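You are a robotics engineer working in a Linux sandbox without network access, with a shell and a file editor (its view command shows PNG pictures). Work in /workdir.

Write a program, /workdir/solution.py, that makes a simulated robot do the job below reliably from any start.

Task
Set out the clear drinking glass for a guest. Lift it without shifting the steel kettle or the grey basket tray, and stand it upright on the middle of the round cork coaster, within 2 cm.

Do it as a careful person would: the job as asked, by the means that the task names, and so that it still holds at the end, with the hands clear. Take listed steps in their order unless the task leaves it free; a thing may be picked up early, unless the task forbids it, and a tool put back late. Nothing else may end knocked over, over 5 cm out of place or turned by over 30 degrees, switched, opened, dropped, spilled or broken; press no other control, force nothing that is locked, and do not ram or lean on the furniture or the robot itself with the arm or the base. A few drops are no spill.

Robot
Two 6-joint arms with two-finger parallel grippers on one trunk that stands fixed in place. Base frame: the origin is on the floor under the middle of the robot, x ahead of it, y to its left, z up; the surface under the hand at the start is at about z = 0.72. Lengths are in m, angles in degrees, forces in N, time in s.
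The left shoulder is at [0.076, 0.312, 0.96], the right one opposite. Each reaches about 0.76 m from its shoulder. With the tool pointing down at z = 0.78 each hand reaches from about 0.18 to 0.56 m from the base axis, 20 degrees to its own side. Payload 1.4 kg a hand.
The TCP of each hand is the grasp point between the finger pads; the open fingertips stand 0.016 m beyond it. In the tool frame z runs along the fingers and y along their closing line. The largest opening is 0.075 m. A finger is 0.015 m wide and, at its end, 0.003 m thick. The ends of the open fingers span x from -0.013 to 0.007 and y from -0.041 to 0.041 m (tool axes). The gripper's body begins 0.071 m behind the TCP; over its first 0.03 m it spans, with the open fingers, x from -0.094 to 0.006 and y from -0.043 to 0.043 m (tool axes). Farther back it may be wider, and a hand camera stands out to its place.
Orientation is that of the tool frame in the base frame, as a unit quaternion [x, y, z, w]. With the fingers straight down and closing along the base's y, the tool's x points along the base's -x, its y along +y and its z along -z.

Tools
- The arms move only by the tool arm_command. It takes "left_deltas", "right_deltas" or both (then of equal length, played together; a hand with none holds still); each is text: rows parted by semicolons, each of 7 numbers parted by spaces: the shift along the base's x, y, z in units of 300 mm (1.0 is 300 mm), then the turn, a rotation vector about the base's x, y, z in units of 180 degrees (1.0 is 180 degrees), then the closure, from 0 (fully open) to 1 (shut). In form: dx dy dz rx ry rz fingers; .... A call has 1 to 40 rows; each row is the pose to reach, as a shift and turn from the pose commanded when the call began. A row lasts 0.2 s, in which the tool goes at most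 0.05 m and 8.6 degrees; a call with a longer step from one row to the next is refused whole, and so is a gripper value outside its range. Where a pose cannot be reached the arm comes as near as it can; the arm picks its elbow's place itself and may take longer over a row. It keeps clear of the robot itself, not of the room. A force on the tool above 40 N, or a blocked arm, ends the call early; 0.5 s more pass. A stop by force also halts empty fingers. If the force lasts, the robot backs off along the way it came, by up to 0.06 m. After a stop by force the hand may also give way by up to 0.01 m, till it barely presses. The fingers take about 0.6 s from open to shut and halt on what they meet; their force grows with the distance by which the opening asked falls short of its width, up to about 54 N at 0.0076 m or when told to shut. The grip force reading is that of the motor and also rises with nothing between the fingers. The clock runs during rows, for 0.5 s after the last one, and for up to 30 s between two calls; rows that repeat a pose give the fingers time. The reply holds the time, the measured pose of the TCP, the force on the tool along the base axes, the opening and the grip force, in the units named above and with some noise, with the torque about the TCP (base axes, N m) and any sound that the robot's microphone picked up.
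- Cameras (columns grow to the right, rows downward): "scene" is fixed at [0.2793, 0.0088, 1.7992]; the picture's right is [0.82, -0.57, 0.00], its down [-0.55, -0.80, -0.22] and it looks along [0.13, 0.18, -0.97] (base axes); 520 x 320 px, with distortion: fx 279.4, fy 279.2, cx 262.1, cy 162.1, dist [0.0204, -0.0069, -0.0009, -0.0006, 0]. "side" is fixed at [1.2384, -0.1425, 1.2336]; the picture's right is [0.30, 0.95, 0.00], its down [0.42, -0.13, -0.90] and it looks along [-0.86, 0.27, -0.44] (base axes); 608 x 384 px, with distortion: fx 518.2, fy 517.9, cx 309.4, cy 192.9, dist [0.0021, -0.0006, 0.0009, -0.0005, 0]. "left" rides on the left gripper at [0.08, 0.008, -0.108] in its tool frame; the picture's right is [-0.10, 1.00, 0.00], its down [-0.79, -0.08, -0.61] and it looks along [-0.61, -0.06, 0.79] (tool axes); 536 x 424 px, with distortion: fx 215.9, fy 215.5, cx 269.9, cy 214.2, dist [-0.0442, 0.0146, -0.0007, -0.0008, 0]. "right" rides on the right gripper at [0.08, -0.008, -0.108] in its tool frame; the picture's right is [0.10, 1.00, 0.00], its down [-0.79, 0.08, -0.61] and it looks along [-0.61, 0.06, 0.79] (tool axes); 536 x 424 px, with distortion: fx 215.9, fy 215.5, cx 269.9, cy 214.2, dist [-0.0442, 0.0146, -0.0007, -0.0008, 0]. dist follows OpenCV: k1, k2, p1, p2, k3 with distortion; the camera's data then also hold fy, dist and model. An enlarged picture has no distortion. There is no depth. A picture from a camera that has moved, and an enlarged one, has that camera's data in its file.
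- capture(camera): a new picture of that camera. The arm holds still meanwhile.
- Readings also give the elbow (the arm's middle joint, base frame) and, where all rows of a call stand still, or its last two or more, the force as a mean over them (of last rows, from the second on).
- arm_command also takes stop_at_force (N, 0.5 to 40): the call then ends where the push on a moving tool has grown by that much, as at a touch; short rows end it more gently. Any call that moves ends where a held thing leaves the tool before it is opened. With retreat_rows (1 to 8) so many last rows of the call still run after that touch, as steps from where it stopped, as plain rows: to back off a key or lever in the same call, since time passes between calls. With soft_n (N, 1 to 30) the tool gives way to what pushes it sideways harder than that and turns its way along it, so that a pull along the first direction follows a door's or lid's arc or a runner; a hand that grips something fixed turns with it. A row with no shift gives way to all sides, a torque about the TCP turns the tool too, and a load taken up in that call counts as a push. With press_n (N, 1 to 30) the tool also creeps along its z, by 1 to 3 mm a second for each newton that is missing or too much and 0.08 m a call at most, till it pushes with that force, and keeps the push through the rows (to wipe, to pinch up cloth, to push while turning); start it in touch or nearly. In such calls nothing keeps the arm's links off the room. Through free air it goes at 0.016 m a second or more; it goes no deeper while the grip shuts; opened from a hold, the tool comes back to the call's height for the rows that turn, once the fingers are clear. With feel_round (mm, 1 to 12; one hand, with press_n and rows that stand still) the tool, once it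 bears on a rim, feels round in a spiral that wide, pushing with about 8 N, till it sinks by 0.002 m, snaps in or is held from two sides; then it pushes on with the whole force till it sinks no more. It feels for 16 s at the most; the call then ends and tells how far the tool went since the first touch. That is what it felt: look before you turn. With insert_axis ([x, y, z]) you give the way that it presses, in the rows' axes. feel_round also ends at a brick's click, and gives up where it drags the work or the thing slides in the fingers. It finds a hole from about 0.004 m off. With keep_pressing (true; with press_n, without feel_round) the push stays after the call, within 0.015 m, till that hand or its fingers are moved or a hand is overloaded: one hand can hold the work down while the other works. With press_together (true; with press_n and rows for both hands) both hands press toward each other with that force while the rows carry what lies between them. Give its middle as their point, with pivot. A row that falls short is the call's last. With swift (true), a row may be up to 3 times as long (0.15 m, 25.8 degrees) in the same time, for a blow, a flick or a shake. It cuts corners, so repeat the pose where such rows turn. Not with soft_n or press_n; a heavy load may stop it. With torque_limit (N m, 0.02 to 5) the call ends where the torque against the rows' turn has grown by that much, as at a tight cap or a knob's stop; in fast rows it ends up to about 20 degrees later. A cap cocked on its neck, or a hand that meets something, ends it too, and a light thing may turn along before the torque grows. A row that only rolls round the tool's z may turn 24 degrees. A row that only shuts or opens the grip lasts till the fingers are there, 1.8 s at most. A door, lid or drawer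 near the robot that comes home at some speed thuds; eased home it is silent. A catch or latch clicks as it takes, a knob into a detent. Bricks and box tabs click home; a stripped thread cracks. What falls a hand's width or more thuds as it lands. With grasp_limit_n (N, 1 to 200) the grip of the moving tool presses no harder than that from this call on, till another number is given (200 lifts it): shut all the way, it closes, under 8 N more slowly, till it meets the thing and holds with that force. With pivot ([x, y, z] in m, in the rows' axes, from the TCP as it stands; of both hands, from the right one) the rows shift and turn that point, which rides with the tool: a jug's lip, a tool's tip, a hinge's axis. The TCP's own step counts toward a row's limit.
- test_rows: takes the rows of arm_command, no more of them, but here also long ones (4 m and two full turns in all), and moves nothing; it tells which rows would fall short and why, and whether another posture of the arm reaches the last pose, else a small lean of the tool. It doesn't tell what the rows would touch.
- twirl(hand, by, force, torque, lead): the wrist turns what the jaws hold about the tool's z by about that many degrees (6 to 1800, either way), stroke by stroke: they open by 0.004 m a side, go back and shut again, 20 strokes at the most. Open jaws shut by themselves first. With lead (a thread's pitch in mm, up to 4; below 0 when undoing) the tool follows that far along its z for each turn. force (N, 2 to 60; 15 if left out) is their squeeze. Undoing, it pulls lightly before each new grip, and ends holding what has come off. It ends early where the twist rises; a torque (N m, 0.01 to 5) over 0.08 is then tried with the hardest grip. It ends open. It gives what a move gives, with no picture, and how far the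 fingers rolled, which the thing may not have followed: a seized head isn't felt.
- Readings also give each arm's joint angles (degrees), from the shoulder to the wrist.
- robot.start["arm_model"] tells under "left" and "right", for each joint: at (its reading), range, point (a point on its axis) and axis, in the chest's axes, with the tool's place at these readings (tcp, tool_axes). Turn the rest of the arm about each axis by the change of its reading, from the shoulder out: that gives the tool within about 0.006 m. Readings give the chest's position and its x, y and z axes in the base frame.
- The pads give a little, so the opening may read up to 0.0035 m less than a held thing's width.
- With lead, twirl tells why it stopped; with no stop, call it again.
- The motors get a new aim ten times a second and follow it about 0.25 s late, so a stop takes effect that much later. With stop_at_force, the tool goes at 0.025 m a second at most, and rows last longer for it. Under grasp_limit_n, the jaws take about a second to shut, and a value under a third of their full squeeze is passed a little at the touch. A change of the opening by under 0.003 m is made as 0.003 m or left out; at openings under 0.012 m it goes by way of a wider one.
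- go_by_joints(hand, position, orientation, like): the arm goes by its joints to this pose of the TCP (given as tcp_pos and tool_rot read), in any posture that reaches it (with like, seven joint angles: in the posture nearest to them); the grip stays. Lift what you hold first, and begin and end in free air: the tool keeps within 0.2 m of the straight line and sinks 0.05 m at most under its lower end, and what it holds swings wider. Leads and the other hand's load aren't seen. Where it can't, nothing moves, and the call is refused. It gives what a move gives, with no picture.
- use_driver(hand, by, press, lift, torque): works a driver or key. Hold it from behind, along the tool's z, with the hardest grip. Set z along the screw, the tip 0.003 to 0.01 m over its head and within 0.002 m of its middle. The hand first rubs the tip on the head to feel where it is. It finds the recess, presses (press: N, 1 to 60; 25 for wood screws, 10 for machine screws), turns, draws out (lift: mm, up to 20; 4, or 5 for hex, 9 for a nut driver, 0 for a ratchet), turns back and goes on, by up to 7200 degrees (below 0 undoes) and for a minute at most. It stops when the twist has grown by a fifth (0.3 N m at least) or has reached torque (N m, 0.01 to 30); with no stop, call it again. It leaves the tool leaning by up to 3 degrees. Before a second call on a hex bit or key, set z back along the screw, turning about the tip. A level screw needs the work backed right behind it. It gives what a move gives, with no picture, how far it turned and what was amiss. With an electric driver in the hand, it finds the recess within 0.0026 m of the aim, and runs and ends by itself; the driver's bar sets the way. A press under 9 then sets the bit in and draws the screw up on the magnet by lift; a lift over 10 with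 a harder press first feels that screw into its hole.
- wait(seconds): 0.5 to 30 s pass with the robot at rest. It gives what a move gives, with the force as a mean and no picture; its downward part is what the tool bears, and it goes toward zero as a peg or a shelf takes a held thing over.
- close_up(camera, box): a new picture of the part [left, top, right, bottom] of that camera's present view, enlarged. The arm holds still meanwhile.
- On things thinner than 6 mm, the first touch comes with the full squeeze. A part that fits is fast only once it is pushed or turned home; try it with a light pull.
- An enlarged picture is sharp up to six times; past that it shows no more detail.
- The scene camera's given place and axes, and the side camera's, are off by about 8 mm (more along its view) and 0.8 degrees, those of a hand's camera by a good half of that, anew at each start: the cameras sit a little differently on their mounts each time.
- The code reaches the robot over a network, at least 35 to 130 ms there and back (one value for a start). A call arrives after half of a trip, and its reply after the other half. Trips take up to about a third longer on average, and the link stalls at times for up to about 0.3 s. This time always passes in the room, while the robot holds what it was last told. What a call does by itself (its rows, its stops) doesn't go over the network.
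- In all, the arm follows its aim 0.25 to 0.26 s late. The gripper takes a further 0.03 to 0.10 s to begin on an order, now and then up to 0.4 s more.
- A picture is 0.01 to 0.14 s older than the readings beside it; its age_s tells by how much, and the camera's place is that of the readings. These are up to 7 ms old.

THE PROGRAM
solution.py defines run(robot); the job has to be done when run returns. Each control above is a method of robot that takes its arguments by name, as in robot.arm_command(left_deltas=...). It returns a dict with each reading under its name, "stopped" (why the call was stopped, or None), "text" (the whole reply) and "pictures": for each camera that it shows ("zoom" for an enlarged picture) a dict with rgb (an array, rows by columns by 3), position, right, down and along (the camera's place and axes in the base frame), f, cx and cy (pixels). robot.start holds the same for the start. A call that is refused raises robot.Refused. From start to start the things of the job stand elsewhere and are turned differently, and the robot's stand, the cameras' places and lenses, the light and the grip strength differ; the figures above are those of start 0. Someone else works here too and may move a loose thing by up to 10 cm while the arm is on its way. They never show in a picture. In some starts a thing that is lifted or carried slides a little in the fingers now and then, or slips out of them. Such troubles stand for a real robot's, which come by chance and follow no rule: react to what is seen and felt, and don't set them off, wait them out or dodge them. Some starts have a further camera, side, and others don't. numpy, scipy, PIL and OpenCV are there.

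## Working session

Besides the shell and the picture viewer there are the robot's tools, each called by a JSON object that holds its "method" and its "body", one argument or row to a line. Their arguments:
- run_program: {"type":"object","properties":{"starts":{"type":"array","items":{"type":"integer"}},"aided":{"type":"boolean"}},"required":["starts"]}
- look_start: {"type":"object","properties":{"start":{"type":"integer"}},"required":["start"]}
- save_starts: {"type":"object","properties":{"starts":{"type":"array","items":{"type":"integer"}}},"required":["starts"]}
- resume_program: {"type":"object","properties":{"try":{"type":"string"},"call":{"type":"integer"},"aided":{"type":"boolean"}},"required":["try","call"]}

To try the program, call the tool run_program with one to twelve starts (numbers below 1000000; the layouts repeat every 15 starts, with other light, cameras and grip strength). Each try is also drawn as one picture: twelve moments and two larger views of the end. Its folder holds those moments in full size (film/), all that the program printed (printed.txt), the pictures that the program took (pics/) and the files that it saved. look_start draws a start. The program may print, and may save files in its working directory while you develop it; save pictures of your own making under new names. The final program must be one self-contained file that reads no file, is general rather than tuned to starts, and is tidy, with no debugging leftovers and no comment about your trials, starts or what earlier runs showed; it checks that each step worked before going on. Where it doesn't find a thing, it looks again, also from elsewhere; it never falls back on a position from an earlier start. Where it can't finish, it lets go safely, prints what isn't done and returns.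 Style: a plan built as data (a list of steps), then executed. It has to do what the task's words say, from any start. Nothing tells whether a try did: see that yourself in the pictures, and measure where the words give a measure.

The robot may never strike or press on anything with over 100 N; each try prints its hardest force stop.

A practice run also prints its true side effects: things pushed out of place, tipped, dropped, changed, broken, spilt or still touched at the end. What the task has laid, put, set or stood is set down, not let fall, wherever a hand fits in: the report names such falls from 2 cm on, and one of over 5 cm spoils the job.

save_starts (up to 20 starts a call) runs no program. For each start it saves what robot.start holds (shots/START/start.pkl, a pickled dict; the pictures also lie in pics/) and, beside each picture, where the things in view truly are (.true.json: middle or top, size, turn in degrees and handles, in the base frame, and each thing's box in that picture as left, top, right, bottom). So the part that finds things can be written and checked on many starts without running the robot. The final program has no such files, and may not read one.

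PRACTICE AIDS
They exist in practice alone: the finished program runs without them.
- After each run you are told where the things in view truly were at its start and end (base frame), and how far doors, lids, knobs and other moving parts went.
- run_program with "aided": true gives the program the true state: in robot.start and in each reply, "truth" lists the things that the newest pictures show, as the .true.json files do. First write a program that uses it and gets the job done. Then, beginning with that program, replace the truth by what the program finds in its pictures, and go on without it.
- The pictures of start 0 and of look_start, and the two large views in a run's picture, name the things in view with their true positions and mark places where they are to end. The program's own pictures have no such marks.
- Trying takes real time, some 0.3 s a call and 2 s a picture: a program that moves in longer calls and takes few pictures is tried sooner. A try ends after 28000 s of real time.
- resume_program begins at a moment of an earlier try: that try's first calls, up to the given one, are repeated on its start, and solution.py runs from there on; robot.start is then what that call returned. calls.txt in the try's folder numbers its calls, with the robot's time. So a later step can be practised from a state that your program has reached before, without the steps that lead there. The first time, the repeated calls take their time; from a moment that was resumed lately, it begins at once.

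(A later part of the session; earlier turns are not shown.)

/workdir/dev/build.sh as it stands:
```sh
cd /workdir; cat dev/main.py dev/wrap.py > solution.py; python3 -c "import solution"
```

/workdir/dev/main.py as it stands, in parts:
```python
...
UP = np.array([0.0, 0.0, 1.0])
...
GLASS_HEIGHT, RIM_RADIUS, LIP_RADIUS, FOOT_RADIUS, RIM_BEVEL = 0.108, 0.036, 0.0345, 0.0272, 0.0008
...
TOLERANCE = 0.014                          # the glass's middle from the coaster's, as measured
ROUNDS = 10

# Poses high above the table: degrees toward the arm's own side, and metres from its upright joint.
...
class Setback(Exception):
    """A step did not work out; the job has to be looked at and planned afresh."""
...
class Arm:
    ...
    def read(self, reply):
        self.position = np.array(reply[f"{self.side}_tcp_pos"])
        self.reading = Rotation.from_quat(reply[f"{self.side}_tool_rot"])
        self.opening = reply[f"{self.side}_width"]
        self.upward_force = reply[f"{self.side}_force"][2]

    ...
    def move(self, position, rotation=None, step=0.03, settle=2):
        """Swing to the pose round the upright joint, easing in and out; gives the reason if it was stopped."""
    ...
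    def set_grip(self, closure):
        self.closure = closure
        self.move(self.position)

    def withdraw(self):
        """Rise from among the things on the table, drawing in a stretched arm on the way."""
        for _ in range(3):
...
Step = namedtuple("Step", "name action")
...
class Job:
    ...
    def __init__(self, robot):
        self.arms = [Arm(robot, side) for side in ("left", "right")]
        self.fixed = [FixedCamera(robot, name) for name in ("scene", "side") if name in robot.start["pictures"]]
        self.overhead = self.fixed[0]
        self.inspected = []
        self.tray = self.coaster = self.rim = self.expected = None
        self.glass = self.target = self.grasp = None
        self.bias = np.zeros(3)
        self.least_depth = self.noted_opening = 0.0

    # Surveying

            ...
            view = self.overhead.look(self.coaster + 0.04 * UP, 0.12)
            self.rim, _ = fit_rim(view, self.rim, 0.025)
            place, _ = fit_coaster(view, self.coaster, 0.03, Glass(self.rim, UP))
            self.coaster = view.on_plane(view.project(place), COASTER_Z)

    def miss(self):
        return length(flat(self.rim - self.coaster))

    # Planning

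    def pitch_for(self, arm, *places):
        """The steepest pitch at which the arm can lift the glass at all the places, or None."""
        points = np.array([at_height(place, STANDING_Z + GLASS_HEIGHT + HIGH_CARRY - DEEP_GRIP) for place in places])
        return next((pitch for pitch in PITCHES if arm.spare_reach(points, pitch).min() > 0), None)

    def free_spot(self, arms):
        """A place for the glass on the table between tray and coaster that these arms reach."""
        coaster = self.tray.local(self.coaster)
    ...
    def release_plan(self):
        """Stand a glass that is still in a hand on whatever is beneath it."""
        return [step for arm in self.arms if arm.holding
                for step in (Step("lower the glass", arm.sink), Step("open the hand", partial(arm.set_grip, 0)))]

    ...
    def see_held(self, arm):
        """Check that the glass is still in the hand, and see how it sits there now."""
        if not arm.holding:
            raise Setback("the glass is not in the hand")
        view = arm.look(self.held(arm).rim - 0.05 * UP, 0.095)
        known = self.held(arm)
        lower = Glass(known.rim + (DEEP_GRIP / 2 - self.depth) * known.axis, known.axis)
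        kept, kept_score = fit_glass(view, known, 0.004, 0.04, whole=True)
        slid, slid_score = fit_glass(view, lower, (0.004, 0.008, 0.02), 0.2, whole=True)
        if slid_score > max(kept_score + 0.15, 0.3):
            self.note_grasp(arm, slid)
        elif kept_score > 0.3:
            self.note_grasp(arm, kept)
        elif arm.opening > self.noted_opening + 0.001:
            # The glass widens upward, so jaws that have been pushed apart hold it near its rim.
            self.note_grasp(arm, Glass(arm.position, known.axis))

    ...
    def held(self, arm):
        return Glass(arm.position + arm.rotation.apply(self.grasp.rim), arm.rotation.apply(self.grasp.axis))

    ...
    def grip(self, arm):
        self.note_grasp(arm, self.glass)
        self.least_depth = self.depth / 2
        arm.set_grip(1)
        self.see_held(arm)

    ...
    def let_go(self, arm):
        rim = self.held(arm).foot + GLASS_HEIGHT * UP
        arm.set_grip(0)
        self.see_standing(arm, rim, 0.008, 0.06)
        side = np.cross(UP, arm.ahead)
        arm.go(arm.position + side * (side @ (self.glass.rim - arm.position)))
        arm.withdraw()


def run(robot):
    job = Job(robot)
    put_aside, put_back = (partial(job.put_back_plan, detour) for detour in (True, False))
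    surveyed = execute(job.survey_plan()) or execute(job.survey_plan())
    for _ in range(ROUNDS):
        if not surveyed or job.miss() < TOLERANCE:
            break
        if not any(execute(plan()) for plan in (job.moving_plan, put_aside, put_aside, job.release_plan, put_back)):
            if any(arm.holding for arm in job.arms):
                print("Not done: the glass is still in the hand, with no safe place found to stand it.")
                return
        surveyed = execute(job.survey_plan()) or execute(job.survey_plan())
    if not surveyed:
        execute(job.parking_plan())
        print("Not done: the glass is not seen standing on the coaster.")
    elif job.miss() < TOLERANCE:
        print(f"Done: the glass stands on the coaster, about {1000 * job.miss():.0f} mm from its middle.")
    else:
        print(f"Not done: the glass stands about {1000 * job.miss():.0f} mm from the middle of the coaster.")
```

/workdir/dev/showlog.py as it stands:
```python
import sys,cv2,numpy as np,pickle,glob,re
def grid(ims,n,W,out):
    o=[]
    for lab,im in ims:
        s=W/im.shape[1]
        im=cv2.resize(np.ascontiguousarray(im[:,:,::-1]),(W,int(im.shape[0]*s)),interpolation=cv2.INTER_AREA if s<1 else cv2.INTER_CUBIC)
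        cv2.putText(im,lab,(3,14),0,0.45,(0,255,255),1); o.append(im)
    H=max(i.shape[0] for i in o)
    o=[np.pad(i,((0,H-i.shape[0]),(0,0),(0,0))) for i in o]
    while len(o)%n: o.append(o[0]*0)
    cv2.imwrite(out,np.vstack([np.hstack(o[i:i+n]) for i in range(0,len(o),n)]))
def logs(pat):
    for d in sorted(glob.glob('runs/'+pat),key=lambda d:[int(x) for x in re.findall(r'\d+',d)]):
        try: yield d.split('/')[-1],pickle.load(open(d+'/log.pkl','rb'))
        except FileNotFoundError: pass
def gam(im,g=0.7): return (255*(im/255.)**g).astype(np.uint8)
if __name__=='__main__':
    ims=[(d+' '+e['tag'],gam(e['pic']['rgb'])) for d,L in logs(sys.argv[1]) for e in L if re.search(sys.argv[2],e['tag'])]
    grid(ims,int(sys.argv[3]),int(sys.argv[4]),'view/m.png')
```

{"method": "run_program", "body": {
  "starts": [206,211,212,213,214,215,216,217,218,219,220,221]
}}

```text
start 206: the program ran to its end; ended at 89 s after 62 calls; force stops 0; side effects: none; picture: runs/019_start206/film.png
truly, at the start (base frame, m): drinking glass middle [0.589, 0.122, 0.777], turned -35.0 degrees; coaster top [0.449, -0.17, 0.726], turned 117.0 degrees; steel kettle middle [0.743, 0.154, 0.814], turned -28.0 degrees; coaster middle [0.449, -0.17, 0.723], turned 117.0 degrees; left zip lip middle [0.569, 0.017, 0.726], turned -41.0 degrees; kettle lid middle [0.726, 0.163, 0.899], turned to -0.0 degrees (shut 0.0, open 82.0); middle zip lip middle [0.614, -0.022, 0.726], turned -41.0 degrees; grey basket tray middle [0.684, 0.103, 0.754], turned -40.0 degrees; clear zip bag middle [0.655, 0.025, 0.729]; paper napkin middle [0.653, 0.022, 0.725], its own corners [[0.584, 0.028, 0.724], [0.678, -0.043, 0.725], [0.722, 0.016, 0.725], [0.628, 0.087, 0.725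]], 100% lying open; paper napkin middle [0.663, 0.025, 0.724], its own corners [[0.595, 0.041, 0.724], [0.678, -0.042, 0.724], [0.731, 0.01, 0.724], [0.647, 0.093, 0.724]], 100% lying open; right zip lip middle [0.658, -0.061, 0.726], turned -41.0 degrees
truly, at the end (base frame, m): drinking glass middle [0.452, -0.175, 0.78], turned -66.0 degrees; coaster top [0.449, -0.171, 0.726], turned 117.0 degrees; steel kettle middle [0.743, 0.154, 0.814], turned -28.0 degrees
truly, parts that move: kettle lid turns from 0 (shut) to 82 (open) degrees: -0 at the start, -0 to -0 on the way, -0 at the end; kettle switch turns from 0 (shut) to 14 (open) degrees: 0 at the start, 0 to 0 on the way, 0 at the end
Done: the glass stands on the coaster, about 4 mm from its middle.

start 211: the program ran to its end; ended at 144 s after 101 calls; force stops 0; side effects: none; picture: runs/019_start211/film.png
truly, at the start (base frame, m): drinking glass middle [0.624, 0.086, 0.777], turned -35.0 degrees; coaster top [0.617, -0.234, 0.726], turned 101.0 degrees; steel kettle middle [0.779, 0.118, 0.814], turned -28.0 degrees; coaster middle [0.617, -0.234, 0.723], turned 101.0 degrees; left zip lip middle [0.604, -0.019, 0.726], turned -41.0 degrees; middle zip lip middle [0.649, -0.058, 0.726], turned -41.0 degrees; right zip lip middle [0.694, -0.096, 0.726], turned -41.0 degrees; clear zip bag middle [0.69, -0.01, 0.729]; paper napkin middle [0.688, -0.014, 0.725], its own corners [[0.619, -0.008, 0.724], [0.713, -0.079, 0.725], [0.758, -0.02, 0.725], [0.664, 0.051, 0.725]], 100% lying open; paper napkin middle [0.698, -0.01, 0.724], its own corners [[0.63, 0.005, 0.724], [0.714, -0.078, 0.724], [0.766, -0.026, 0.724], [0.683, 0.058, 0.724]], 100% lying open
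truly, at the end (base frame, m): drinking glass middle [0.617, -0.235, 0.78], turned -75.0 degrees; coaster top [0.619, -0.234, 0.726], turned 101.0 degrees; steel kettle middle [0.779, 0.118, 0.814], turned -28.0 degrees
truly, parts that move: kettle lid turns from 0 (shut) to 82 (open) degrees: -0 at the start, -0 to -0 on the way, -0 at the end; kettle switch turns from 0 (shut) to 14 (open) degrees: 0 at the start, 0 to 0 on the way, 0 at the end
Done: the glass stands on the coaster, about 3 mm from its middle.

start 212: the program ran to its end; ended at 158 s after 104 calls; force stops 0; side effects: none; picture: runs/019_start212/film.png
truly, at the start (base frame, m): drinking glass middle [0.589, 0.121, 0.777], turned -35.0 degrees; coaster top [0.486, -0.192, 0.726], turned 16.0 degrees; steel kettle middle [0.743, 0.154, 0.814], turned -28.0 degrees; coaster middle [0.486, -0.192, 0.723], turned 16.0 degrees; left zip lip middle [0.569, 0.017, 0.726], turned -41.0 degrees
truly, at the end (base frame, m): drinking glass middle [0.485, -0.194, 0.78], turned -73.0 degrees; coaster top [0.489, -0.192, 0.726], turned 16.0 degrees; steel kettle middle [0.743, 0.154, 0.814], turned -28.0 degrees
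truly, parts that move: kettle lid turns from 0 (shut) to 82 (open) degrees: -0 at the start, -0 to -0 on the way, -0 at the end; kettle switch turns from 0 (shut) to 14 (open) degrees: 0 at the start, 0 to 0 on the way, 0 at the end
Could not approach the glass: the glass does not stand where it was seen.
Done: the glass stands on the coaster, about 6 mm from its middle.

start 213: the program ran to its end; ended at 79 s after 55 calls; force stops 0; side effects: none; picture: runs/019_start213/film.png
truly, at the start (base frame, m): drinking glass middle [0.589, 0.121, 0.777], turned -35.0 degrees; coaster top [0.432, -0.056, 0.726], turned 126.0 degrees; steel kettle middle [0.743, 0.154, 0.814], turned -28.0 degrees; coaster middle [0.432, -0.056, 0.723], turned 126.0 degrees; left zip lip middle [0.569, 0.017, 0.726], turned -41.0 degrees; middle zip lip middle [0.613, -0.022, 0.726], turned -41.0 degrees; right zip lip middle [0.658, -0.061, 0.726], turned -41.0 degrees; clear zip bag middle [0.655, 0.025, 0.729]; paper napkin middle [0.653, 0.022, 0.725], its own corners [[0.584, 0.028, 0.724], [0.678, -0.043, 0.725], [0.722, 0.016, 0.725], [0.628, 0.087, 0.725]], 100% lying open; paper napkin middle [0.663, 0.025, 0.724], its own corners [[0.595, 0.041, 0.724], [0.678, -0.043, 0.724], [0.731, 0.01, 0.724], [0.647, 0.093, 0.724]], 100% lying open; kettle lid middle [0.726, 0.163, 0.899], turned to -0.0 degrees (shut 0.0, open 82.0)
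truly, at the end (base frame, m): drinking glass middle [0.433, -0.057, 0.78], turned -61.0 degrees; coaster top [0.433, -0.057, 0.726], turned 126.0 degrees; steel kettle middle [0.743, 0.154, 0.814], turned -28.0 degrees
truly, parts that move: kettle lid turns from 0 (shut) to 82 (open) degrees: -0 at the start, -0 to -0 on the way, -0 at the end; kettle switch turns from 0 (shut) to 14 (open) degrees: 0 at the start, 0 to 0 on the way, 0 at the end
Done: the glass stands on the coaster, about 2 mm from its middle.

start 214: the program ran to its end; ended at 85 s after 56 calls; force stops 0; side effects: none; picture: runs/019_start214/film.png
truly, at the start (base frame, m): drinking glass middle [0.589, 0.122, 0.777], turned -35.0 degrees; coaster top [0.433, -0.109, 0.726], turned -74.0 degrees; steel kettle middle [0.743, 0.154, 0.814], turned -28.0 degrees; coaster middle [0.433, -0.109, 0.723], turned -74.0 degrees; left zip lip middle [0.569, 0.017, 0.726], turned -41.0 degrees; middle zip lip middle [0.614, -0.022, 0.726], turned -41.0 degrees; kettle lid middle [0.726, 0.163, 0.899], turned to -0.0 degrees (shut 0.0, open 82.0); clear zip bag middle [0.655, 0.025, 0.729]; grey basket tray middle [0.684, 0.103, 0.754], turned -40.0 degrees; paper napkin middle [0.653, 0.026, 0.724], its own corners [[0.584, 0.034, 0.724], [0.675, -0.04, 0.724], [0.722, 0.018, 0.724], [0.63, 0.092, 0.724]], 100% lying open; paper napkin middle [0.653, 0.022, 0.725], its own corners [[0.584, 0.028, 0.724], [0.678, -0.043, 0.725], [0.722, 0.016, 0.725], [0.628, 0.087, 0.725]], 100% lying open; paper napkin middle [0.663, 0.025, 0.724], its own corners [[0.595, 0.041, 0.724], [0.678, -0.042, 0.724], [0.731, 0.01, 0.724], [0.647, 0.093, 0.724]], 100% lying open; right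 zip lip middle [0.658, -0.061, 0.726], turned -41.0 degrees
truly, at the end (base frame, m): drinking glass middle [0.429, -0.114, 0.78], turned -73.0 degrees; coaster top [0.434, -0.11, 0.726], turned -74.0 degrees; steel kettle middle [0.743, 0.154, 0.814], turned -28.0 degrees
truly, parts that move: kettle lid turns from 0 (shut) to 82 (open) degrees: -0 at the start, -0 to -0 on the way, -0 at the end; kettle switch turns from 0 (shut) to 14 (open) degrees: 0 at the start, 0 to 0 on the way, 0 at the end
Done: the glass stands on the coaster, about 7 mm from its middle.

start 215: the program ran to its end; ended at 184 s after 131 calls; force stops 0; side effects: none; picture: runs/019_start215/film.png
truly, at the start (base frame, m): drinking glass middle [0.589, 0.121, 0.777], turned -35.0 degrees; coaster top [0.548, -0.275, 0.726], turned -131.0 degrees; steel kettle middle [0.743, 0.154, 0.814], turned -28.0 degrees; coaster middle [0.548, -0.275, 0.723], turned -131.0 degrees; left zip lip middle [0.569, 0.017, 0.726], turned -41.0 degrees; middle zip lip middle [0.613, -0.022, 0.726], turned -41.0 degrees; right zip lip middle [0.658, -0.061, 0.726], turned -41.0 degrees; clear zip bag middle [0.655, 0.025, 0.729]; paper napkin middle [0.653, 0.022, 0.725], its own corners [[0.584, 0.028, 0.724], [0.678, -0.043, 0.725], [0.722, 0.016, 0.725], [0.628, 0.087, 0.725]], 100% lying open; paper napkin middle [0.663, 0.025, 0.724], its own corners [[0.595, 0.041, 0.724], [0.678, -0.043, 0.724], [0.731, 0.01, 0.724], [0.647, 0.093, 0.724]], 100% lying open
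truly, at the end (base frame, m): drinking glass middle [0.547, -0.276, 0.78], turned -96.0 degrees; coaster top [0.549, -0.275, 0.726], turned -131.0 degrees; steel kettle middle [0.743, 0.154, 0.814], turned -28.0 degrees
truly, parts that move: kettle lid turns from 0 (shut) to 82 (open) degrees: -0 at the start, -0 to -0 on the way, -0 at the end; kettle switch turns from 0 (shut) to 14 (open) degrees: 0 at the start, 0 to 0 on the way, 0 at the end
Could not lift the glass: the glass has slid down in the fingers.
Done: the glass stands on the coaster, about 4 mm from its middle.

start 216: the program ran to its end; ended at 73 s after 54 calls; force stops 0; side effects: none; picture: runs/019_start216/film.png
truly, at the start (base frame, m): drinking glass middle [0.552, -0.33, 0.777], turned -80.0 degrees; coaster top [0.282, -0.387, 0.726], turned -1.0 degrees; steel kettle middle [0.684, -0.417, 0.814], turned -73.0 degrees; coaster middle [0.282, -0.387, 0.723], turned -1.0 degrees; middle zip lip middle [0.468, -0.45, 0.726], turned -86.0 degrees; clear zip bag middle [0.531, -0.445, 0.729]; paper napkin middle [0.527, -0.446, 0.725], its own corners [[0.482, -0.393, 0.724], [0.499, -0.51, 0.725], [0.572, -0.5, 0.725], [0.556, -0.383, 0.725]], 100% lying open; paper napkin middle [0.536, -0.451, 0.724], its own corners [[0.499, -0.392, 0.724], [0.499, -0.51, 0.724], [0.573, -0.51, 0.724], [0.573, -0.392, 0.724]], 100% lying open; kettle lid middle [0.679, -0.398, 0.899], turned to -0.0 degrees (shut 0.0, open 82.0); grey basket tray middle [0.606, -0.411, 0.754], turned -86.0 degrees
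truly, at the end (base frame, m): drinking glass middle [0.282, -0.387, 0.78], turned -134.0 degrees; coaster top [0.283, -0.388, 0.726], turned 0.0 degrees; steel kettle middle [0.684, -0.417, 0.814], turned -73.0 degrees; coaster middle [0.283, -0.388, 0.723], turned 0.0 degrees; middle zip lip middle [0.468, -0.45, 0.726], turned -86.0 degrees; left zip lip middle [0.464, -0.39, 0.726], turned -86.0 degrees; clear zip bag middle [0.531, -0.445, 0.729]; paper napkin middle [0.527, -0.446, 0.725], its own corners [[0.482, -0.393, 0.724], [0.499, -0.51, 0.725], [0.572, -0.5, 0.725], [0.556, -0.383, 0.725]], 100% lying open; paper napkin middle [0.53, -0.443, 0.724], its own corners [[0.487, -0.388, 0.724], [0.499, -0.506, 0.724], [0.573, -0.498, 0.724], [0.56, -0.381, 0.724]], 100% lying open; paper napkin middle [0.536, -0.451, 0.724], its own corners [[0.499, -0.392, 0.724], [0.499, -0.51, 0.724], [0.573, -0.51, 0.724], [0.573, -0.392, 0.724]], 100% lying open
truly, parts that move: kettle lid turns from 0 (shut) to 82 (open) degrees: -0 at the start, -0 to -0 on the way, -0 at the end; kettle switch turns from 0 (shut) to 14 (open) degrees: 0 at the start, 0 to 0 on the way, 0 at the end
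Done: the glass stands on the coaster, about 1 mm from its middle.

start 217: the program ran to its end; ended at 177 s after 113 calls; force stops 0; side effects: none; picture: runs/019_start217/film.png
truly, at the start (base frame, m): drinking glass middle [0.624, 0.086, 0.777], turned -35.0 degrees; coaster top [0.581, -0.25, 0.726], turned 166.0 degrees; steel kettle middle [0.779, 0.118, 0.814], turned -28.0 degrees; coaster middle [0.581, -0.25, 0.723], turned 166.0 degrees; left zip lip middle [0.604, -0.019, 0.726], turned -41.0 degrees; middle zip lip middle [0.649, -0.058, 0.726], turned -41.0 degrees; right zip lip middle [0.694, -0.096, 0.726], turned -41.0 degrees; clear zip bag middle [0.69, -0.01, 0.729]; paper napkin middle [0.688, -0.014, 0.725], its own corners [[0.619, -0.008, 0.724], [0.713, -0.079, 0.725], [0.758, -0.02, 0.725], [0.664, 0.051, 0.725]], 100% lying open; paper napkin middle [0.698, -0.01, 0.724], its own corners [[0.63, 0.005, 0.724], [0.714, -0.078, 0.724], [0.766, -0.026, 0.724], [0.683, 0.058, 0.724]], 100% lying open
truly, at the end (base frame, m): drinking glass middle [0.58, -0.252, 0.78], turned -66.0 degrees; coaster top [0.582, -0.25, 0.726], turned 166.0 degrees; steel kettle middle [0.779, 0.118, 0.814], turned -28.0 degrees
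truly, parts that move: kettle lid turns from 0 (shut) to 82 (open) degrees: -0 at the start, -0 to -0 on the way, -0 at the end; kettle switch turns from 0 (shut) to 14 (open) degrees: 0 at the start, 0 to 0 on the way, 0 at the end
Could not approach the glass: the glass does not stand where it was seen.
Done: the glass stands on the coaster, about 4 mm from its middle.

start 218: the program ran to its end; ended at 264 s after 184 calls; force stops 0; side effects: none; picture: runs/019_start218/film.png
truly, at the start (base frame, m): drinking glass middle [0.553, 0.086, 0.777], turned -35.0 degrees; coaster top [0.342, -0.23, 0.726], turned -150.0 degrees; steel kettle middle [0.708, 0.118, 0.814], turned -28.0 degrees; coaster middle [0.342, -0.23, 0.723], turned -150.0 degrees; left zip lip middle [0.533, -0.019, 0.726], turned -41.0 degrees; middle zip lip middle [0.578, -0.058, 0.726], turned -41.0 degrees
truly, at the end (base frame, m): drinking glass middle [0.343, -0.229, 0.78], turned -79.0 degrees; coaster top [0.344, -0.229, 0.726], turned -150.0 degrees; steel kettle middle [0.708, 0.118, 0.814], turned -28.0 degrees; coaster middle [0.344, -0.229, 0.723], turned -150.0 degrees
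truly, parts that move: kettle lid turns from 0 (shut) to 82 (open) degrees: -0 at the start, -0 to -0 on the way, -0 at the end; kettle switch turns from 0 (shut) to 14 (open) degrees: 0 at the start, 0 to 0 on the way, 0 at the end
Could not lift the glass: the glass has slid down in the fingers.
Could not raise the glass: the glass has slid down in the fingers.
Could not carry the glass: the left arm was stopped (stopped in row 14 (left hand): the held thing left the tool; the commanded pose is now the measured one).
Could not lift the glass: the glass has slid down in the fingers.
Done: the glass stands on the coaster, about 3 mm from its middle.

start 219: the program ran to its end; ended at 82 s after 56 calls; force stops 0; side effects: none; picture: runs/019_start219/film.png
truly, at the start (base frame, m): drinking glass middle [0.589, 0.121, 0.777], turned -35.0 degrees; coaster top [0.424, -0.231, 0.726], turned -127.0 degrees; steel kettle middle [0.743, 0.154, 0.814], turned -28.0 degrees; coaster middle [0.424, -0.231, 0.723], turned -127.0 degrees; middle zip lip middle [0.613, -0.022, 0.726], turned -41.0 degrees; left zip lip middle [0.569, 0.017, 0.726], turned -41.0 degrees; right zip lip middle [0.658, -0.061, 0.726], turned -41.0 degrees; clear zip bag middle [0.655, 0.025, 0.729]; paper napkin middle [0.653, 0.022, 0.725], its own corners [[0.584, 0.028, 0.724], [0.678, -0.043, 0.725], [0.722, 0.016, 0.725], [0.628, 0.087, 0.725]], 100% lying open; paper napkin middle [0.663, 0.025, 0.724], its own corners [[0.595, 0.041, 0.724], [0.678, -0.043, 0.724], [0.731, 0.01, 0.724], [0.647, 0.093, 0.724]], 100% lying open
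truly, at the end (base frame, m): drinking glass middle [0.428, -0.242, 0.78], turned -72.0 degrees; coaster top [0.424, -0.232, 0.726], turned -127.0 degrees; steel kettle middle [0.743, 0.154, 0.814], turned -28.0 degrees; coaster middle [0.424, -0.232, 0.723], turned -127.0 degrees
truly, parts that move: kettle lid turns from 0 (shut) to 82 (open) degrees: -0 at the start, -0 to -0 on the way, -0 at the end; kettle switch turns from 0 (shut) to 14 (open) degrees: 0 at the start, 0 to 0 on the way, 0 at the end
Done: the glass stands on the coaster, about 12 mm from its middle.

start 220: the program ran to its end; ended at 82 s after 53 calls; force stops 0; side effects: none; picture: runs/019_start220/film.png
truly, at the start (base frame, m): drinking glass middle [0.518, 0.121, 0.777], turned -35.0 degrees; coaster top [0.421, -0.182, 0.726], turned -12.0 degrees; steel kettle middle [0.673, 0.154, 0.814], turned -28.0 degrees; coaster middle [0.421, -0.182, 0.723], turned -12.0 degrees; left zip lip middle [0.498, 0.017, 0.726], turned -41.0 degrees; kettle lid middle [0.656, 0.163, 0.899], turned to -0.0 degrees (shut 0.0, open 82.0); grey basket tray middle [0.613, 0.103, 0.754], turned -41.0 degrees; clear zip bag middle [0.584, 0.025, 0.729]; middle zip lip middle [0.543, -0.022, 0.726], turned -41.0 degrees; paper napkin middle [0.582, 0.022, 0.725], its own corners [[0.513, 0.028, 0.724], [0.607, -0.043, 0.725], [0.652, 0.016, 0.725], [0.557, 0.087, 0.725]], 100% lying open; paper napkin middle [0.592, 0.025, 0.724], its own corners [[0.524, 0.041, 0.724], [0.608, -0.043, 0.724], [0.66, 0.01, 0.724], [0.576, 0.093, 0.724]], 100% lying open; kettle switch middle [0.741, 0.117, 0.905], turned to 0.0 degrees (shut 0.0, open 14.0)
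truly, at the end (base frame, m): drinking glass middle [0.419, -0.182, 0.78], turned -67.0 degrees; coaster top [0.421, -0.183, 0.726], turned -12.0 degrees; steel kettle middle [0.673, 0.154, 0.814], turned -28.0 degrees
truly, parts that move: kettle lid turns from 0 (shut) to 82 (open) degrees: -0 at the start, -0 to -0 on the way, -0 at the end; kettle switch turns from 0 (shut) to 14 (open) degrees: 0 at the start, 0 to 0 on the way, 0 at the end
Done: the glass stands on the coaster, about 1 mm from its middle.

start 221: the program ran to its end; ended at 83 s after 55 calls; force stops 0; side effects: none; picture: runs/019_start221/film.png
truly, at the start (base frame, m): drinking glass middle [0.589, 0.121, 0.777], turned -35.0 degrees; coaster top [0.449, -0.17, 0.726], turned 117.0 degrees; steel kettle middle [0.743, 0.154, 0.814], turned -28.0 degrees; coaster middle [0.449, -0.17, 0.723], turned 117.0 degrees; left zip lip middle [0.569, 0.017, 0.726], turned -41.0 degrees; kettle lid middle [0.726, 0.163, 0.899], turned to -0.0 degrees (shut 0.0, open 82.0); middle zip lip middle [0.613, -0.022, 0.726], turned -41.0 degrees; grey basket tray middle [0.684, 0.103, 0.754], turned -41.0 degrees; clear zip bag middle [0.655, 0.025, 0.729]; paper napkin middle [0.653, 0.022, 0.725], its own corners [[0.584, 0.028, 0.724], [0.678, -0.043, 0.725], [0.722, 0.016, 0.725], [0.628, 0.087, 0.725]], 100% lying open; paper napkin middle [0.663, 0.025, 0.724], its own corners [[0.595, 0.041, 0.724], [0.678, -0.043, 0.724], [0.731, 0.01, 0.724], [0.647, 0.093, 0.724]], 100% lying open
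truly, at the end (base frame, m): drinking glass middle [0.453, -0.175, 0.78], turned -67.0 degrees; coaster top [0.449, -0.171, 0.726], turned 117.0 degrees; steel kettle middle [0.743, 0.154, 0.814], turned -28.0 degrees
truly, parts that move: kettle lid turns from 0 (shut) to 82 (open) degrees: -0 at the start, -0 to -0 on the way, -0 at the end; kettle switch turns from 0 (shut) to 14 (open) degrees: 0 at the start, 0 to 0 on the way, 0 at the end
Done: the glass stands on the coaster, about 5 mm from its middle.
```

```bash
cd /workdir; python3 dev/rep.py '019_start218' 'grip|lift|rise|carry|line_up|set_down' | cut -c1-190 | awk '/fit_glass/{n++; if(n%2==1) next} {print}' | head -100; python3 dev/rep.py '019_start219' 'carry|line_up|set_down|let_go' | cut -c1-190
```

```text
22 grip l d[0.0, 0.0, 0.0] r[0.0, 0.0, 0.0] -> [555.1, 74.5, 812.3] F[-4.8, 1.5, 1.0] w0.0676 g52.8 
   fit_glass 0.49 rim[559.8, 70.7, 839.5] rel[5.4, -1.2, 27.2] lean[4.8, -1.0] slack[0.3, 4.1, -0.2]
24 lift l d[5.9, -2.7, 50.0] r[-1.2, -2.5, -0.0] -> [551.0, 77.5, 836.4] F[2.0, -1.3, -2.8] w0.0699 g52.6 
   fit_glass 0.51 rim[549.4, 77.4, 844.8] rel[-2.0, -0.3, 8.0] lean[-2.2, -1.6] slack[0.3, 4.1, -0.2]
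26 set_down l d[0.0, 0.0, -6.0] r[0.0, 0.0, 0.0] -> [552.7, 75.8, 837.6] F[3.2, -1.8, -2.3] w0.0699 g52.5 
27 set_down l d[0.0, -0.0, -6.0] r[0.0, 0.0, 0.0] -> [553.8, 75.6, 836.9] F[2.8, -0.1, -1.4] w0.0699 g52.8 
   fit_glass 0.56 rim[552.5, 76.0, 845.2] rel[-2.0, -0.3, 8.0] lean[-3.5, -1.6] slack[0.3, 4.1, -0.2]
50 grip l d[0.0, 0.0, 0.0] r[0.0, 0.0, 0.0] -> [562.3, 73.1, 814.7] F[-3.3, 1.5, 1.4] w0.0676 g53.2 
   fit_glass 0.48 rim[559.8, 73.8, 842.8] rel[-3.0, -0.4, 28.0] lean[-0.1, -0.3] slack[0.4, 4.1, -0.4]
52 lift l d[5.8, -2.6, 50.0] r[-1.1, -2.5, 0.0] -> [557.5, 74.6, 837.7] F[0.5, 0.1, -4.8] w0.0676 g52.9 
   fit_glass 0.52 rim[554.8, 75.2, 866.0] rel[-3.1, -0.3, 28.1] lean[1.3, -0.4] slack[0.4, 4.1, -0.4]
54 rise/bring l d[5.2, 0.7, 16.7] r[-0.8, -1.0, 0.6] -> [561.4, 74.7, 853.4] F[0.0, 0.1, -4.0] w0.0676 g52.7 
   fit_glass 0.53 rim[558.6, 75.6, 881.4] rel[-3.7, -0.3, 27.9] lean[0.1, -0.2] slack[0.4, 4.1, -0.4]
56 rise/bring l d[1.2, 0.2, 71.2] r[-0.2, -0.0, 0.4] -> [566.3, 74.8, 924.2] F[-0.1, 0.4, -3.4] w0.0699 g52.0 
   fit_glass 0.60 rim[561.4, 76.4, 926.1] rel[-6.0, -0.1, 1.8] lean[0.1, 3.9] slack[0.4, 4.1, -0.4]
58 line_up/bring l d[-5.2, 1.3, -50.0] r[3.5, -1.7, 0.2] -> [562.2, 78.1, 884.6] F[3.9, -1.0, -1.7] w0.0699 g52.2 
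   fit_glass 0.56 rim[557.7, 80.2, 886.3] rel[-6.0, -0.1, 1.5] lean[-1.0, 0.9] slack[0.4, 4.1, -0.4]
60 line_up/bring l d[-1.6, -2.7, -26.3] r[1.2, 0.6, -0.6] -> [562.1, 74.5, 868.3] F[0.4, -0.2, 0.2] w0.0699 g52.3 
   fit_glass 0.54 rim[557.2, 76.2, 870.0] rel[-6.0, -0.3, 1.6] lean[-1.0, -0.1] slack[0.4, 4.1, -0.4]
62 line_up/bring l d[-1.0, 1.3, -15.5] r[0.3, 1.0, 0.1] -> [560.1, 74.8, 851.6] F[-1.3, 1.5, -0.1] w0.0699 g52.4 
   fit_glass 0.58 rim[555.5, 76.5, 853.4] rel[-5.6, -0.3, 1.7] lean[-0.5, -0.1] slack[0.4, 4.1, -0.4]
64 set_down l d[-0.0, 0.0, -6.0] r[0.0, 0.0, 0.0] -> [561.1, 74.1, 847.7] F[0.2, 0.0, -0.1] w0.0699 g52.3 
65 set_down l d[0.0, 0.0, -6.0] r[0.0, 0.0, 0.0] -> [560.5, 74.8, 841.6] F[-0.2, -0.8, 0.8] w0.0699 g52.2 
66 set_down l d[0.0, -0.0, -6.0] r[0.0, 0.0, 0.0] -> [562.6, 73.7, 841.5] F[-1.3, 1.0, 2.2] w0.0699 g51.9 
67 set_down l d[-0.0, 0.0, -6.0] r[0.0, 0.0, 0.0] -> [564.5, 72.8, 841.3] F[-2.1, 1.3, 4.0] w0.0699 g52.2 
   fit_glass 0.52 rim[560.2, 74.2, 842.9] rel[-5.3, -0.3, 1.6] lean[-0.7, -0.0] slack[0.4, 4.1, -0.4]
91 grip l d[0.0, -0.0, 0.0] r[0.0, 0.0, 0.0] -> [564.0, 72.3, 813.2] F[-3.5, 1.8, 1.5] w0.0676 g53.4 
   fit_glass 0.49 rim[565.5, 70.4, 838.9] rel[1.7, -1.3, 25.7] lean[5.5, -0.8] slack[0.4, 4.1, -0.4]
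93 lift l d[5.9, -2.7, 50.0] r[-1.1, -2.5, 0.0] -> [560.3, 74.8, 836.9] F[-2.0, -0.5, -4.3] w0.0676 g52.9 
   fit_glass 0.56 rim[562.7, 72.3, 862.8] rel[2.7, -1.2, 25.9] lean[6.2, -0.7] slack[0.4, 4.1, -0.4]
95 rise/bring l d[4.6, 0.3, 16.3] r[-0.4, -1.1, 0.6] -> [564.6, 74.2, 852.0] F[-1.5, -0.1, -4.0] w0.0676 g52.8 
   fit_glass 0.53 rim[561.1, 75.2, 881.6] rel[-4.5, -0.3, 29.3] lean[0.3, -0.0] slack[0.4, 4.1, -0.4]
97 rise/bring l d[1.0, 0.5, 71.1] r[-0.1, -0.3, 0.3] -> [568.2, 73.4, 923.1] F[0.4, 0.7, -3.2] w0.0676 g52.8 
   fit_glass 0.59 rim[564.6, 74.6, 952.3] rel[-4.5, -0.4, 29.2] lean[-0.0, -0.2] slack[0.4, 4.1, -0.4]
99 carry/travel/bring l d[-225.6, -314.4, 0.3] r[-0.0, -0.0, -38.1] -> [449.8, -154.4, 954.0] F[5.9, -4.6, 1.9] w0.0 g40.6 stopped in row 14 (left hand): the held thing left the tool; the co
125 grip r d[0.0, -0.0, 0.0] r[0.0, 0.0, 0.0] -> [483.8, -119.9, 789.2] F[-3.9, -1.9, 1.4] w0.067 g52.9 
   fit_glass 0.51 rim[479.3, -121.6, 819.7] rel[-5.0, -0.1, 30.0] lean[0.1, -0.8] slack[3.1, -4.3, -1.8]
127 lift r d[7.1, 3.0, 50.0] r[1.1, -2.6, 0.0] -> [481.8, -122.0, 820.8] F[0.0, 0.0, -3.6] w0.0693 g53.1 
   fit_glass 0.64 rim[475.2, -124.3, 820.7] rel[-6.9, 0.3, -0.5] lean[-2.4, -1.8] slack[3.1, -4.3, -1.8]
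129 set_down r d[0.0, -0.0, -6.0] r[0.0, 0.0, 0.0] -> [482.8, -121.2, 821.2] F[1.8, -0.8, -1.1] w0.0693 g52.9 
130 set_down r d[0.0, 0.0, -6.0] r[0.0, 0.0, 0.0] -> [486.1, -120.1, 822.3] F[-0.1, -1.4, 0.0] w0.0693 g53.0 
   fit_glass 0.66 rim[479.3, -122.4, 822.6] rel[-7.2, 0.2, -0.4] lean[-3.6, -1.8] slack[3.1, -4.3, -1.8]
158 grip r d[0.0, 0.0, 0.0] r[0.0, 0.0, 0.0] -> [487.2, -116.6, 790.0] F[-2.9, -1.2, 0.3] w0.0664 g52.7 
   fit_glass 0.49 rim[484.2, -116.9, 819.7] rel[-3.0, 0.6, 29.2] lean[0.2, -0.3] slack[3.0, -4.0, -1.8]
160 lift r d[7.0, 3.0, 50.0] r[1.1, -2.5, 0.0] -> [485.1, -118.3, 821.6] F[1.1, -0.1, -4.2] w0.0661 g50.9 
   fit_glass 0.54 rim[480.9, -119.8, 853.5] rel[-4.2, 0.2, 31.6] lean[-0.3, 1.3] slack[3.0, -4.0, -1.8]
162 carry/travel/bring r d[-139.0, -112.1, 6.0] r[1.1, 0.6, -8.5] -> [349.6, -227.7, 838.1] F[3.8, 1.2, -2.7] w0.0658 g50.8 
   fit_glass 0.50 rim[345.9, -229.3, 870.1] rel[-4.2, -0.8, 31.7] lean[-1.3, 0.1] slack[3.0, -4.0, -1.8]
   fit_coaster 0.94 [341.4, -231.2, 716.3]
165 line_up/bring r d[-9.3, -2.6, -27.5] r[-0.3, 1.3, 5.9] -> [337.2, -231.4, 813.1] F[-1.9, 0.3, -1.1] w0.0658 g50.7 
   fit_glass 0.51 rim[333.7, -233.1, 845.5] rel[-3.9, -0.6, 31.9] lean[-0.0, 0.1] slack[3.0, -4.0, -1.8]
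   fit_coaster 0.93 [342.6, -230.4, 716.6]
168 line_up/bring r d[5.1, 1.4, -8.9] r[0.0, 0.0, -1.3] -> [341.7, -229.7, 803.7] F[-1.2, -2.1, -0.3] w0.0658 g50.5 
   fit_glass 0.47 rim[338.5, -231.4, 836.2] rel[-3.9, -0.6, 31.9] lean[-0.2, -0.1] slack[3.0, -4.0, -1.8]
   fit_coaster 0.94 [342.6, -228.7, 716.3]
171 set_down r d[0.0, 0.0, -6.0] r[0.0, 0.0, 0.0] -> [344.8, -228.8, 799.7] F[-0.3, -0.7, 0.6] w0.0658 g50.6 
172 set_down r d[0.0, 0.0, -6.0] r[0.0, 0.0, 0.0] -> [345.0, -229.3, 793.9] F[0.0, -0.9, 2.4] w0.0658 g50.9 
173 set_down r d[0.0, 0.0, -6.0] r[0.0, 0.0, 0.0] -> [351.0, -227.1, 793.3] F[-1.3, -0.7, 4.9] w0.0658 g51.1 
174 set_down r d[0.0, 0.0, -6.0] r[0.0, 0.0, 0.0] -> [358.4, -224.7, 792.6] F[-1.8, -1.5, 8.3] w0.0658 g50.7 
   fit_glass 0.49 rim[351.8, -227.7, 826.7] rel[-7.2, -0.9, 33.7] lean[3.8, -0.6] slack[3.0, -4.0, -1.8]
30 carry/travel/bring l d[-155.6, -348.7, 5.5] r[-0.0, 0.0, -35.7] -> [443.7, -228.5, 925.8] F[-5.3, 7.4, -3.2] w0.068 g60.1 
   fit_glass 0.71 rim[444.2, -229.4, 954.9] rel[-0.3, -1.1, 29.5] lean[-0.4, 0.0] slack[0.6, -0.6, -0.3]
   fit_glass 0.70 rim[444.2, -229.4, 955.0] rel[-0.3, -1.1, 29.5] lean[-0.4, 0.1] slack[0.6, -0.6, -0.3]
   fit_coaster 0.00 [473.5, -346.5, 728.9]
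33 line_up/bring l d[-10.7, 2.9, -72.9] r[0.4, 0.2, 0.3] -> [432.0, -225.7, 855.1] F[1.2, -2.6, -0.3] w0.068 g59.4 
   fit_glass 0.69 rim[432.3, -226.9, 884.2] rel[-0.2, -1.3, 29.6] lean[-0.2, -0.2] slack[0.6, -0.6, -0.3]
   fit_glass 0.68 rim[432.2, -226.9, 884.2] rel[-0.3, -1.4, 29.5] lean[-0.3, -0.2] slack[0.6, -0.6, -0.3]
   fit_coaster 0.97 [425.3, -241.4, 728.6]
36 line_up/bring l d[-9.3, -11.2, -28.5] r[0.1, 0.3, -0.8] -> [420.7, -234.2, 823.3] F[-3.9, 5.9, -0.4] w0.068 g60.4 
   fit_glass 0.67 rim[421.5, -236.3, 852.5] rel[0.8, -1.3, 29.5] lean[1.0, -0.2] slack[0.6, -0.6, -0.3]
   fit_glass 0.66 rim[421.6, -236.5, 852.4] rel[1.0, -1.4, 29.5] lean[1.1, -0.1] slack[0.6, -0.6, -0.3]
   fit_coaster 0.97 [426.1, -242.2, 728.7]
39 line_up/bring l d[2.6, -3.0, -3.8] r[-0.9, -0.4, -0.4] -> [422.9, -238.4, 821.4] F[-3.3, 5.4, -0.4] w0.068 g60.3 
   fit_glass 0.69 rim[423.6, -239.1, 850.5] rel[-0.2, -0.9, 29.5] lean[-0.2, 0.5] slack[0.6, -0.6, -0.3]
   fit_glass 0.68 rim[423.5, -239.0, 850.6] rel[-0.2, -0.9, 29.5] lean[-0.3, 0.5] slack[0.6, -0.6, -0.3]
   fit_coaster 0.98 [426.8, -241.9, 728.7]
42 set_down l d[0.0, 0.0, -6.0] r[0.0, 0.0, 0.0] -> [424.3, -239.6, 819.2] F[-2.3, 1.9, 0.3] w0.068 g59.8 
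43 set_down l d[0.0, 0.0, -6.0] r[0.0, 0.0, 0.0] -> [424.7, -240.5, 813.9] F[-1.8, 1.7, -0.1] w0.068 g60.1 
44 set_down l d[0.0, 0.0, -6.0] r[0.0, 0.0, 0.0] -> [425.5, -241.3, 810.7] F[0.7, -0.5, 0.3] w0.068 g59.9 
45 set_down l d[0.0, -0.0, -6.0] r[0.0, 0.0, 0.0] -> [426.7, -243.3, 810.8] F[0.7, 0.2, 2.1] w0.068 g60.1 
46 set_down l d[0.0, -0.0, -6.0] r[0.0, 0.0, 0.0] -> [427.9, -245.2, 811.1] F[-0.3, 0.5, 2.0] w0.068 g60.2 
   fit_glass 0.71 rim[427.7, -245.5, 840.1] rel[-1.1, -1.2, 29.5] lean[-2.4, 0.0] slack[0.6, -0.6, -0.3]
   fit_glass 0.70 rim[427.6, -245.3, 840.1] rel[-1.2, -1.2, 29.5] lean[-2.5, 0.1] slack[0.6, -0.6, -0.3]
48 let_go l d[0.0, -0.0, 0.0] r[0.0, 0.0, 0.0] -> [428.0, -245.2, 811.3] F[0.1, -0.1, 0.7] w0.0749 g0.1 
   fit_glass 0.67 rim[431.2, -249.3, 839.3] rel[3.9, -0.6, 28.4] lean[0.0, 0.5] slack[0.6, -0.6, -0.3]
50 let_go l d[-0.7, -0.5, 0.0] r[0.0, 0.0, 0.0] -> [429.0, -248.1, 811.4] F[-2.5, 3.5, 2.2] w0.0749 g0.1 
51 let_go l d[-19.5, 29.0, 70.0] r[0.0, 0.0, 0.0] -> [410.6, -218.6, 865.5] F[6.7, -9.5, -1.3] w0.0749 g0.1 
52 let_go l d[-19.5, 29.0, 70.0] r[0.0, 0.0, 0.0] -> [391.1, -191.0, 936.9] F[4.8, -5.9, -1.4] w0.0749 g0.0 
```

View /workdir/view/m.png

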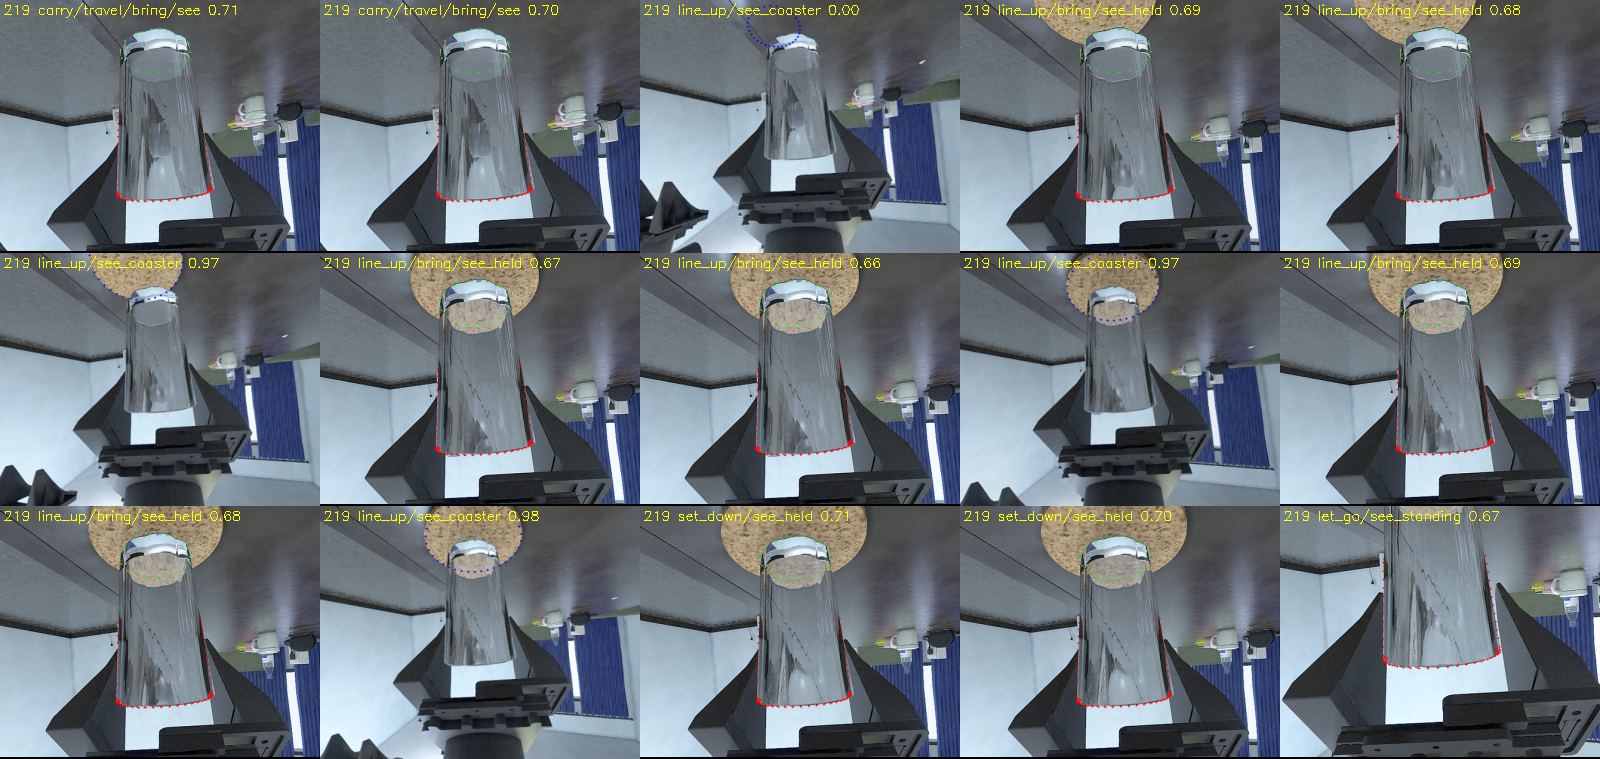

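```bash
cd /workdir; cat > dev/edit5.py <<'E'
s=open('dev/main.py').read()
def rep(a,b):
    global s
    assert s.count(a)==1,(s.count(a),a)
    s=s.replace(a,b)
rep("ROUNDS = 10\n","ROUNDS = 16                                # how often the glass is taken up, at the most\n")
rep('''        self.closure = closure
        self.move(self.position)
''','''        self.closure = closure
        self.move(self.position)
        if closure == 0 and self.opening < 0.073:
            raise Setback(f"the {self.side} hand does not open")
''')
rep('''        self.least_depth = self.noted_opening = 0.0
''','''        self.least_depth = self.noted_opening = 0.0
        self.stood_by_hand = True
''')
rep('''    # Planning
''','''    def done(self):
        return self.stood_by_hand and self.miss() < TOLERANCE

    # Planning
''')
rep('''        self.least_depth = self.depth / 2
''','''        self.least_depth = self.depth / 2
        self.stood_by_hand = False
''')
rep('''Step("open the hand", partial(arm.set_grip, 0)))]''','''Step("let go of the glass", partial(self.let_go, arm)))]''')
rep('''        rim = self.held(arm).foot + GLASS_HEIGHT * UP
''','''        if not arm.holding:
            raise Setback("the glass is not in the hand")
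        rim = self.held(arm).foot + GLASS_HEIGHT * UP
        self.stood_by_hand = True
''')
rep("if not surveyed or job.miss() < TOLERANCE:","if not surveyed or job.done():")
open('dev/main.py','w').write(s)
E
python3 dev/edit5.py; sh dev/build.sh
```

```text
(no output)
```

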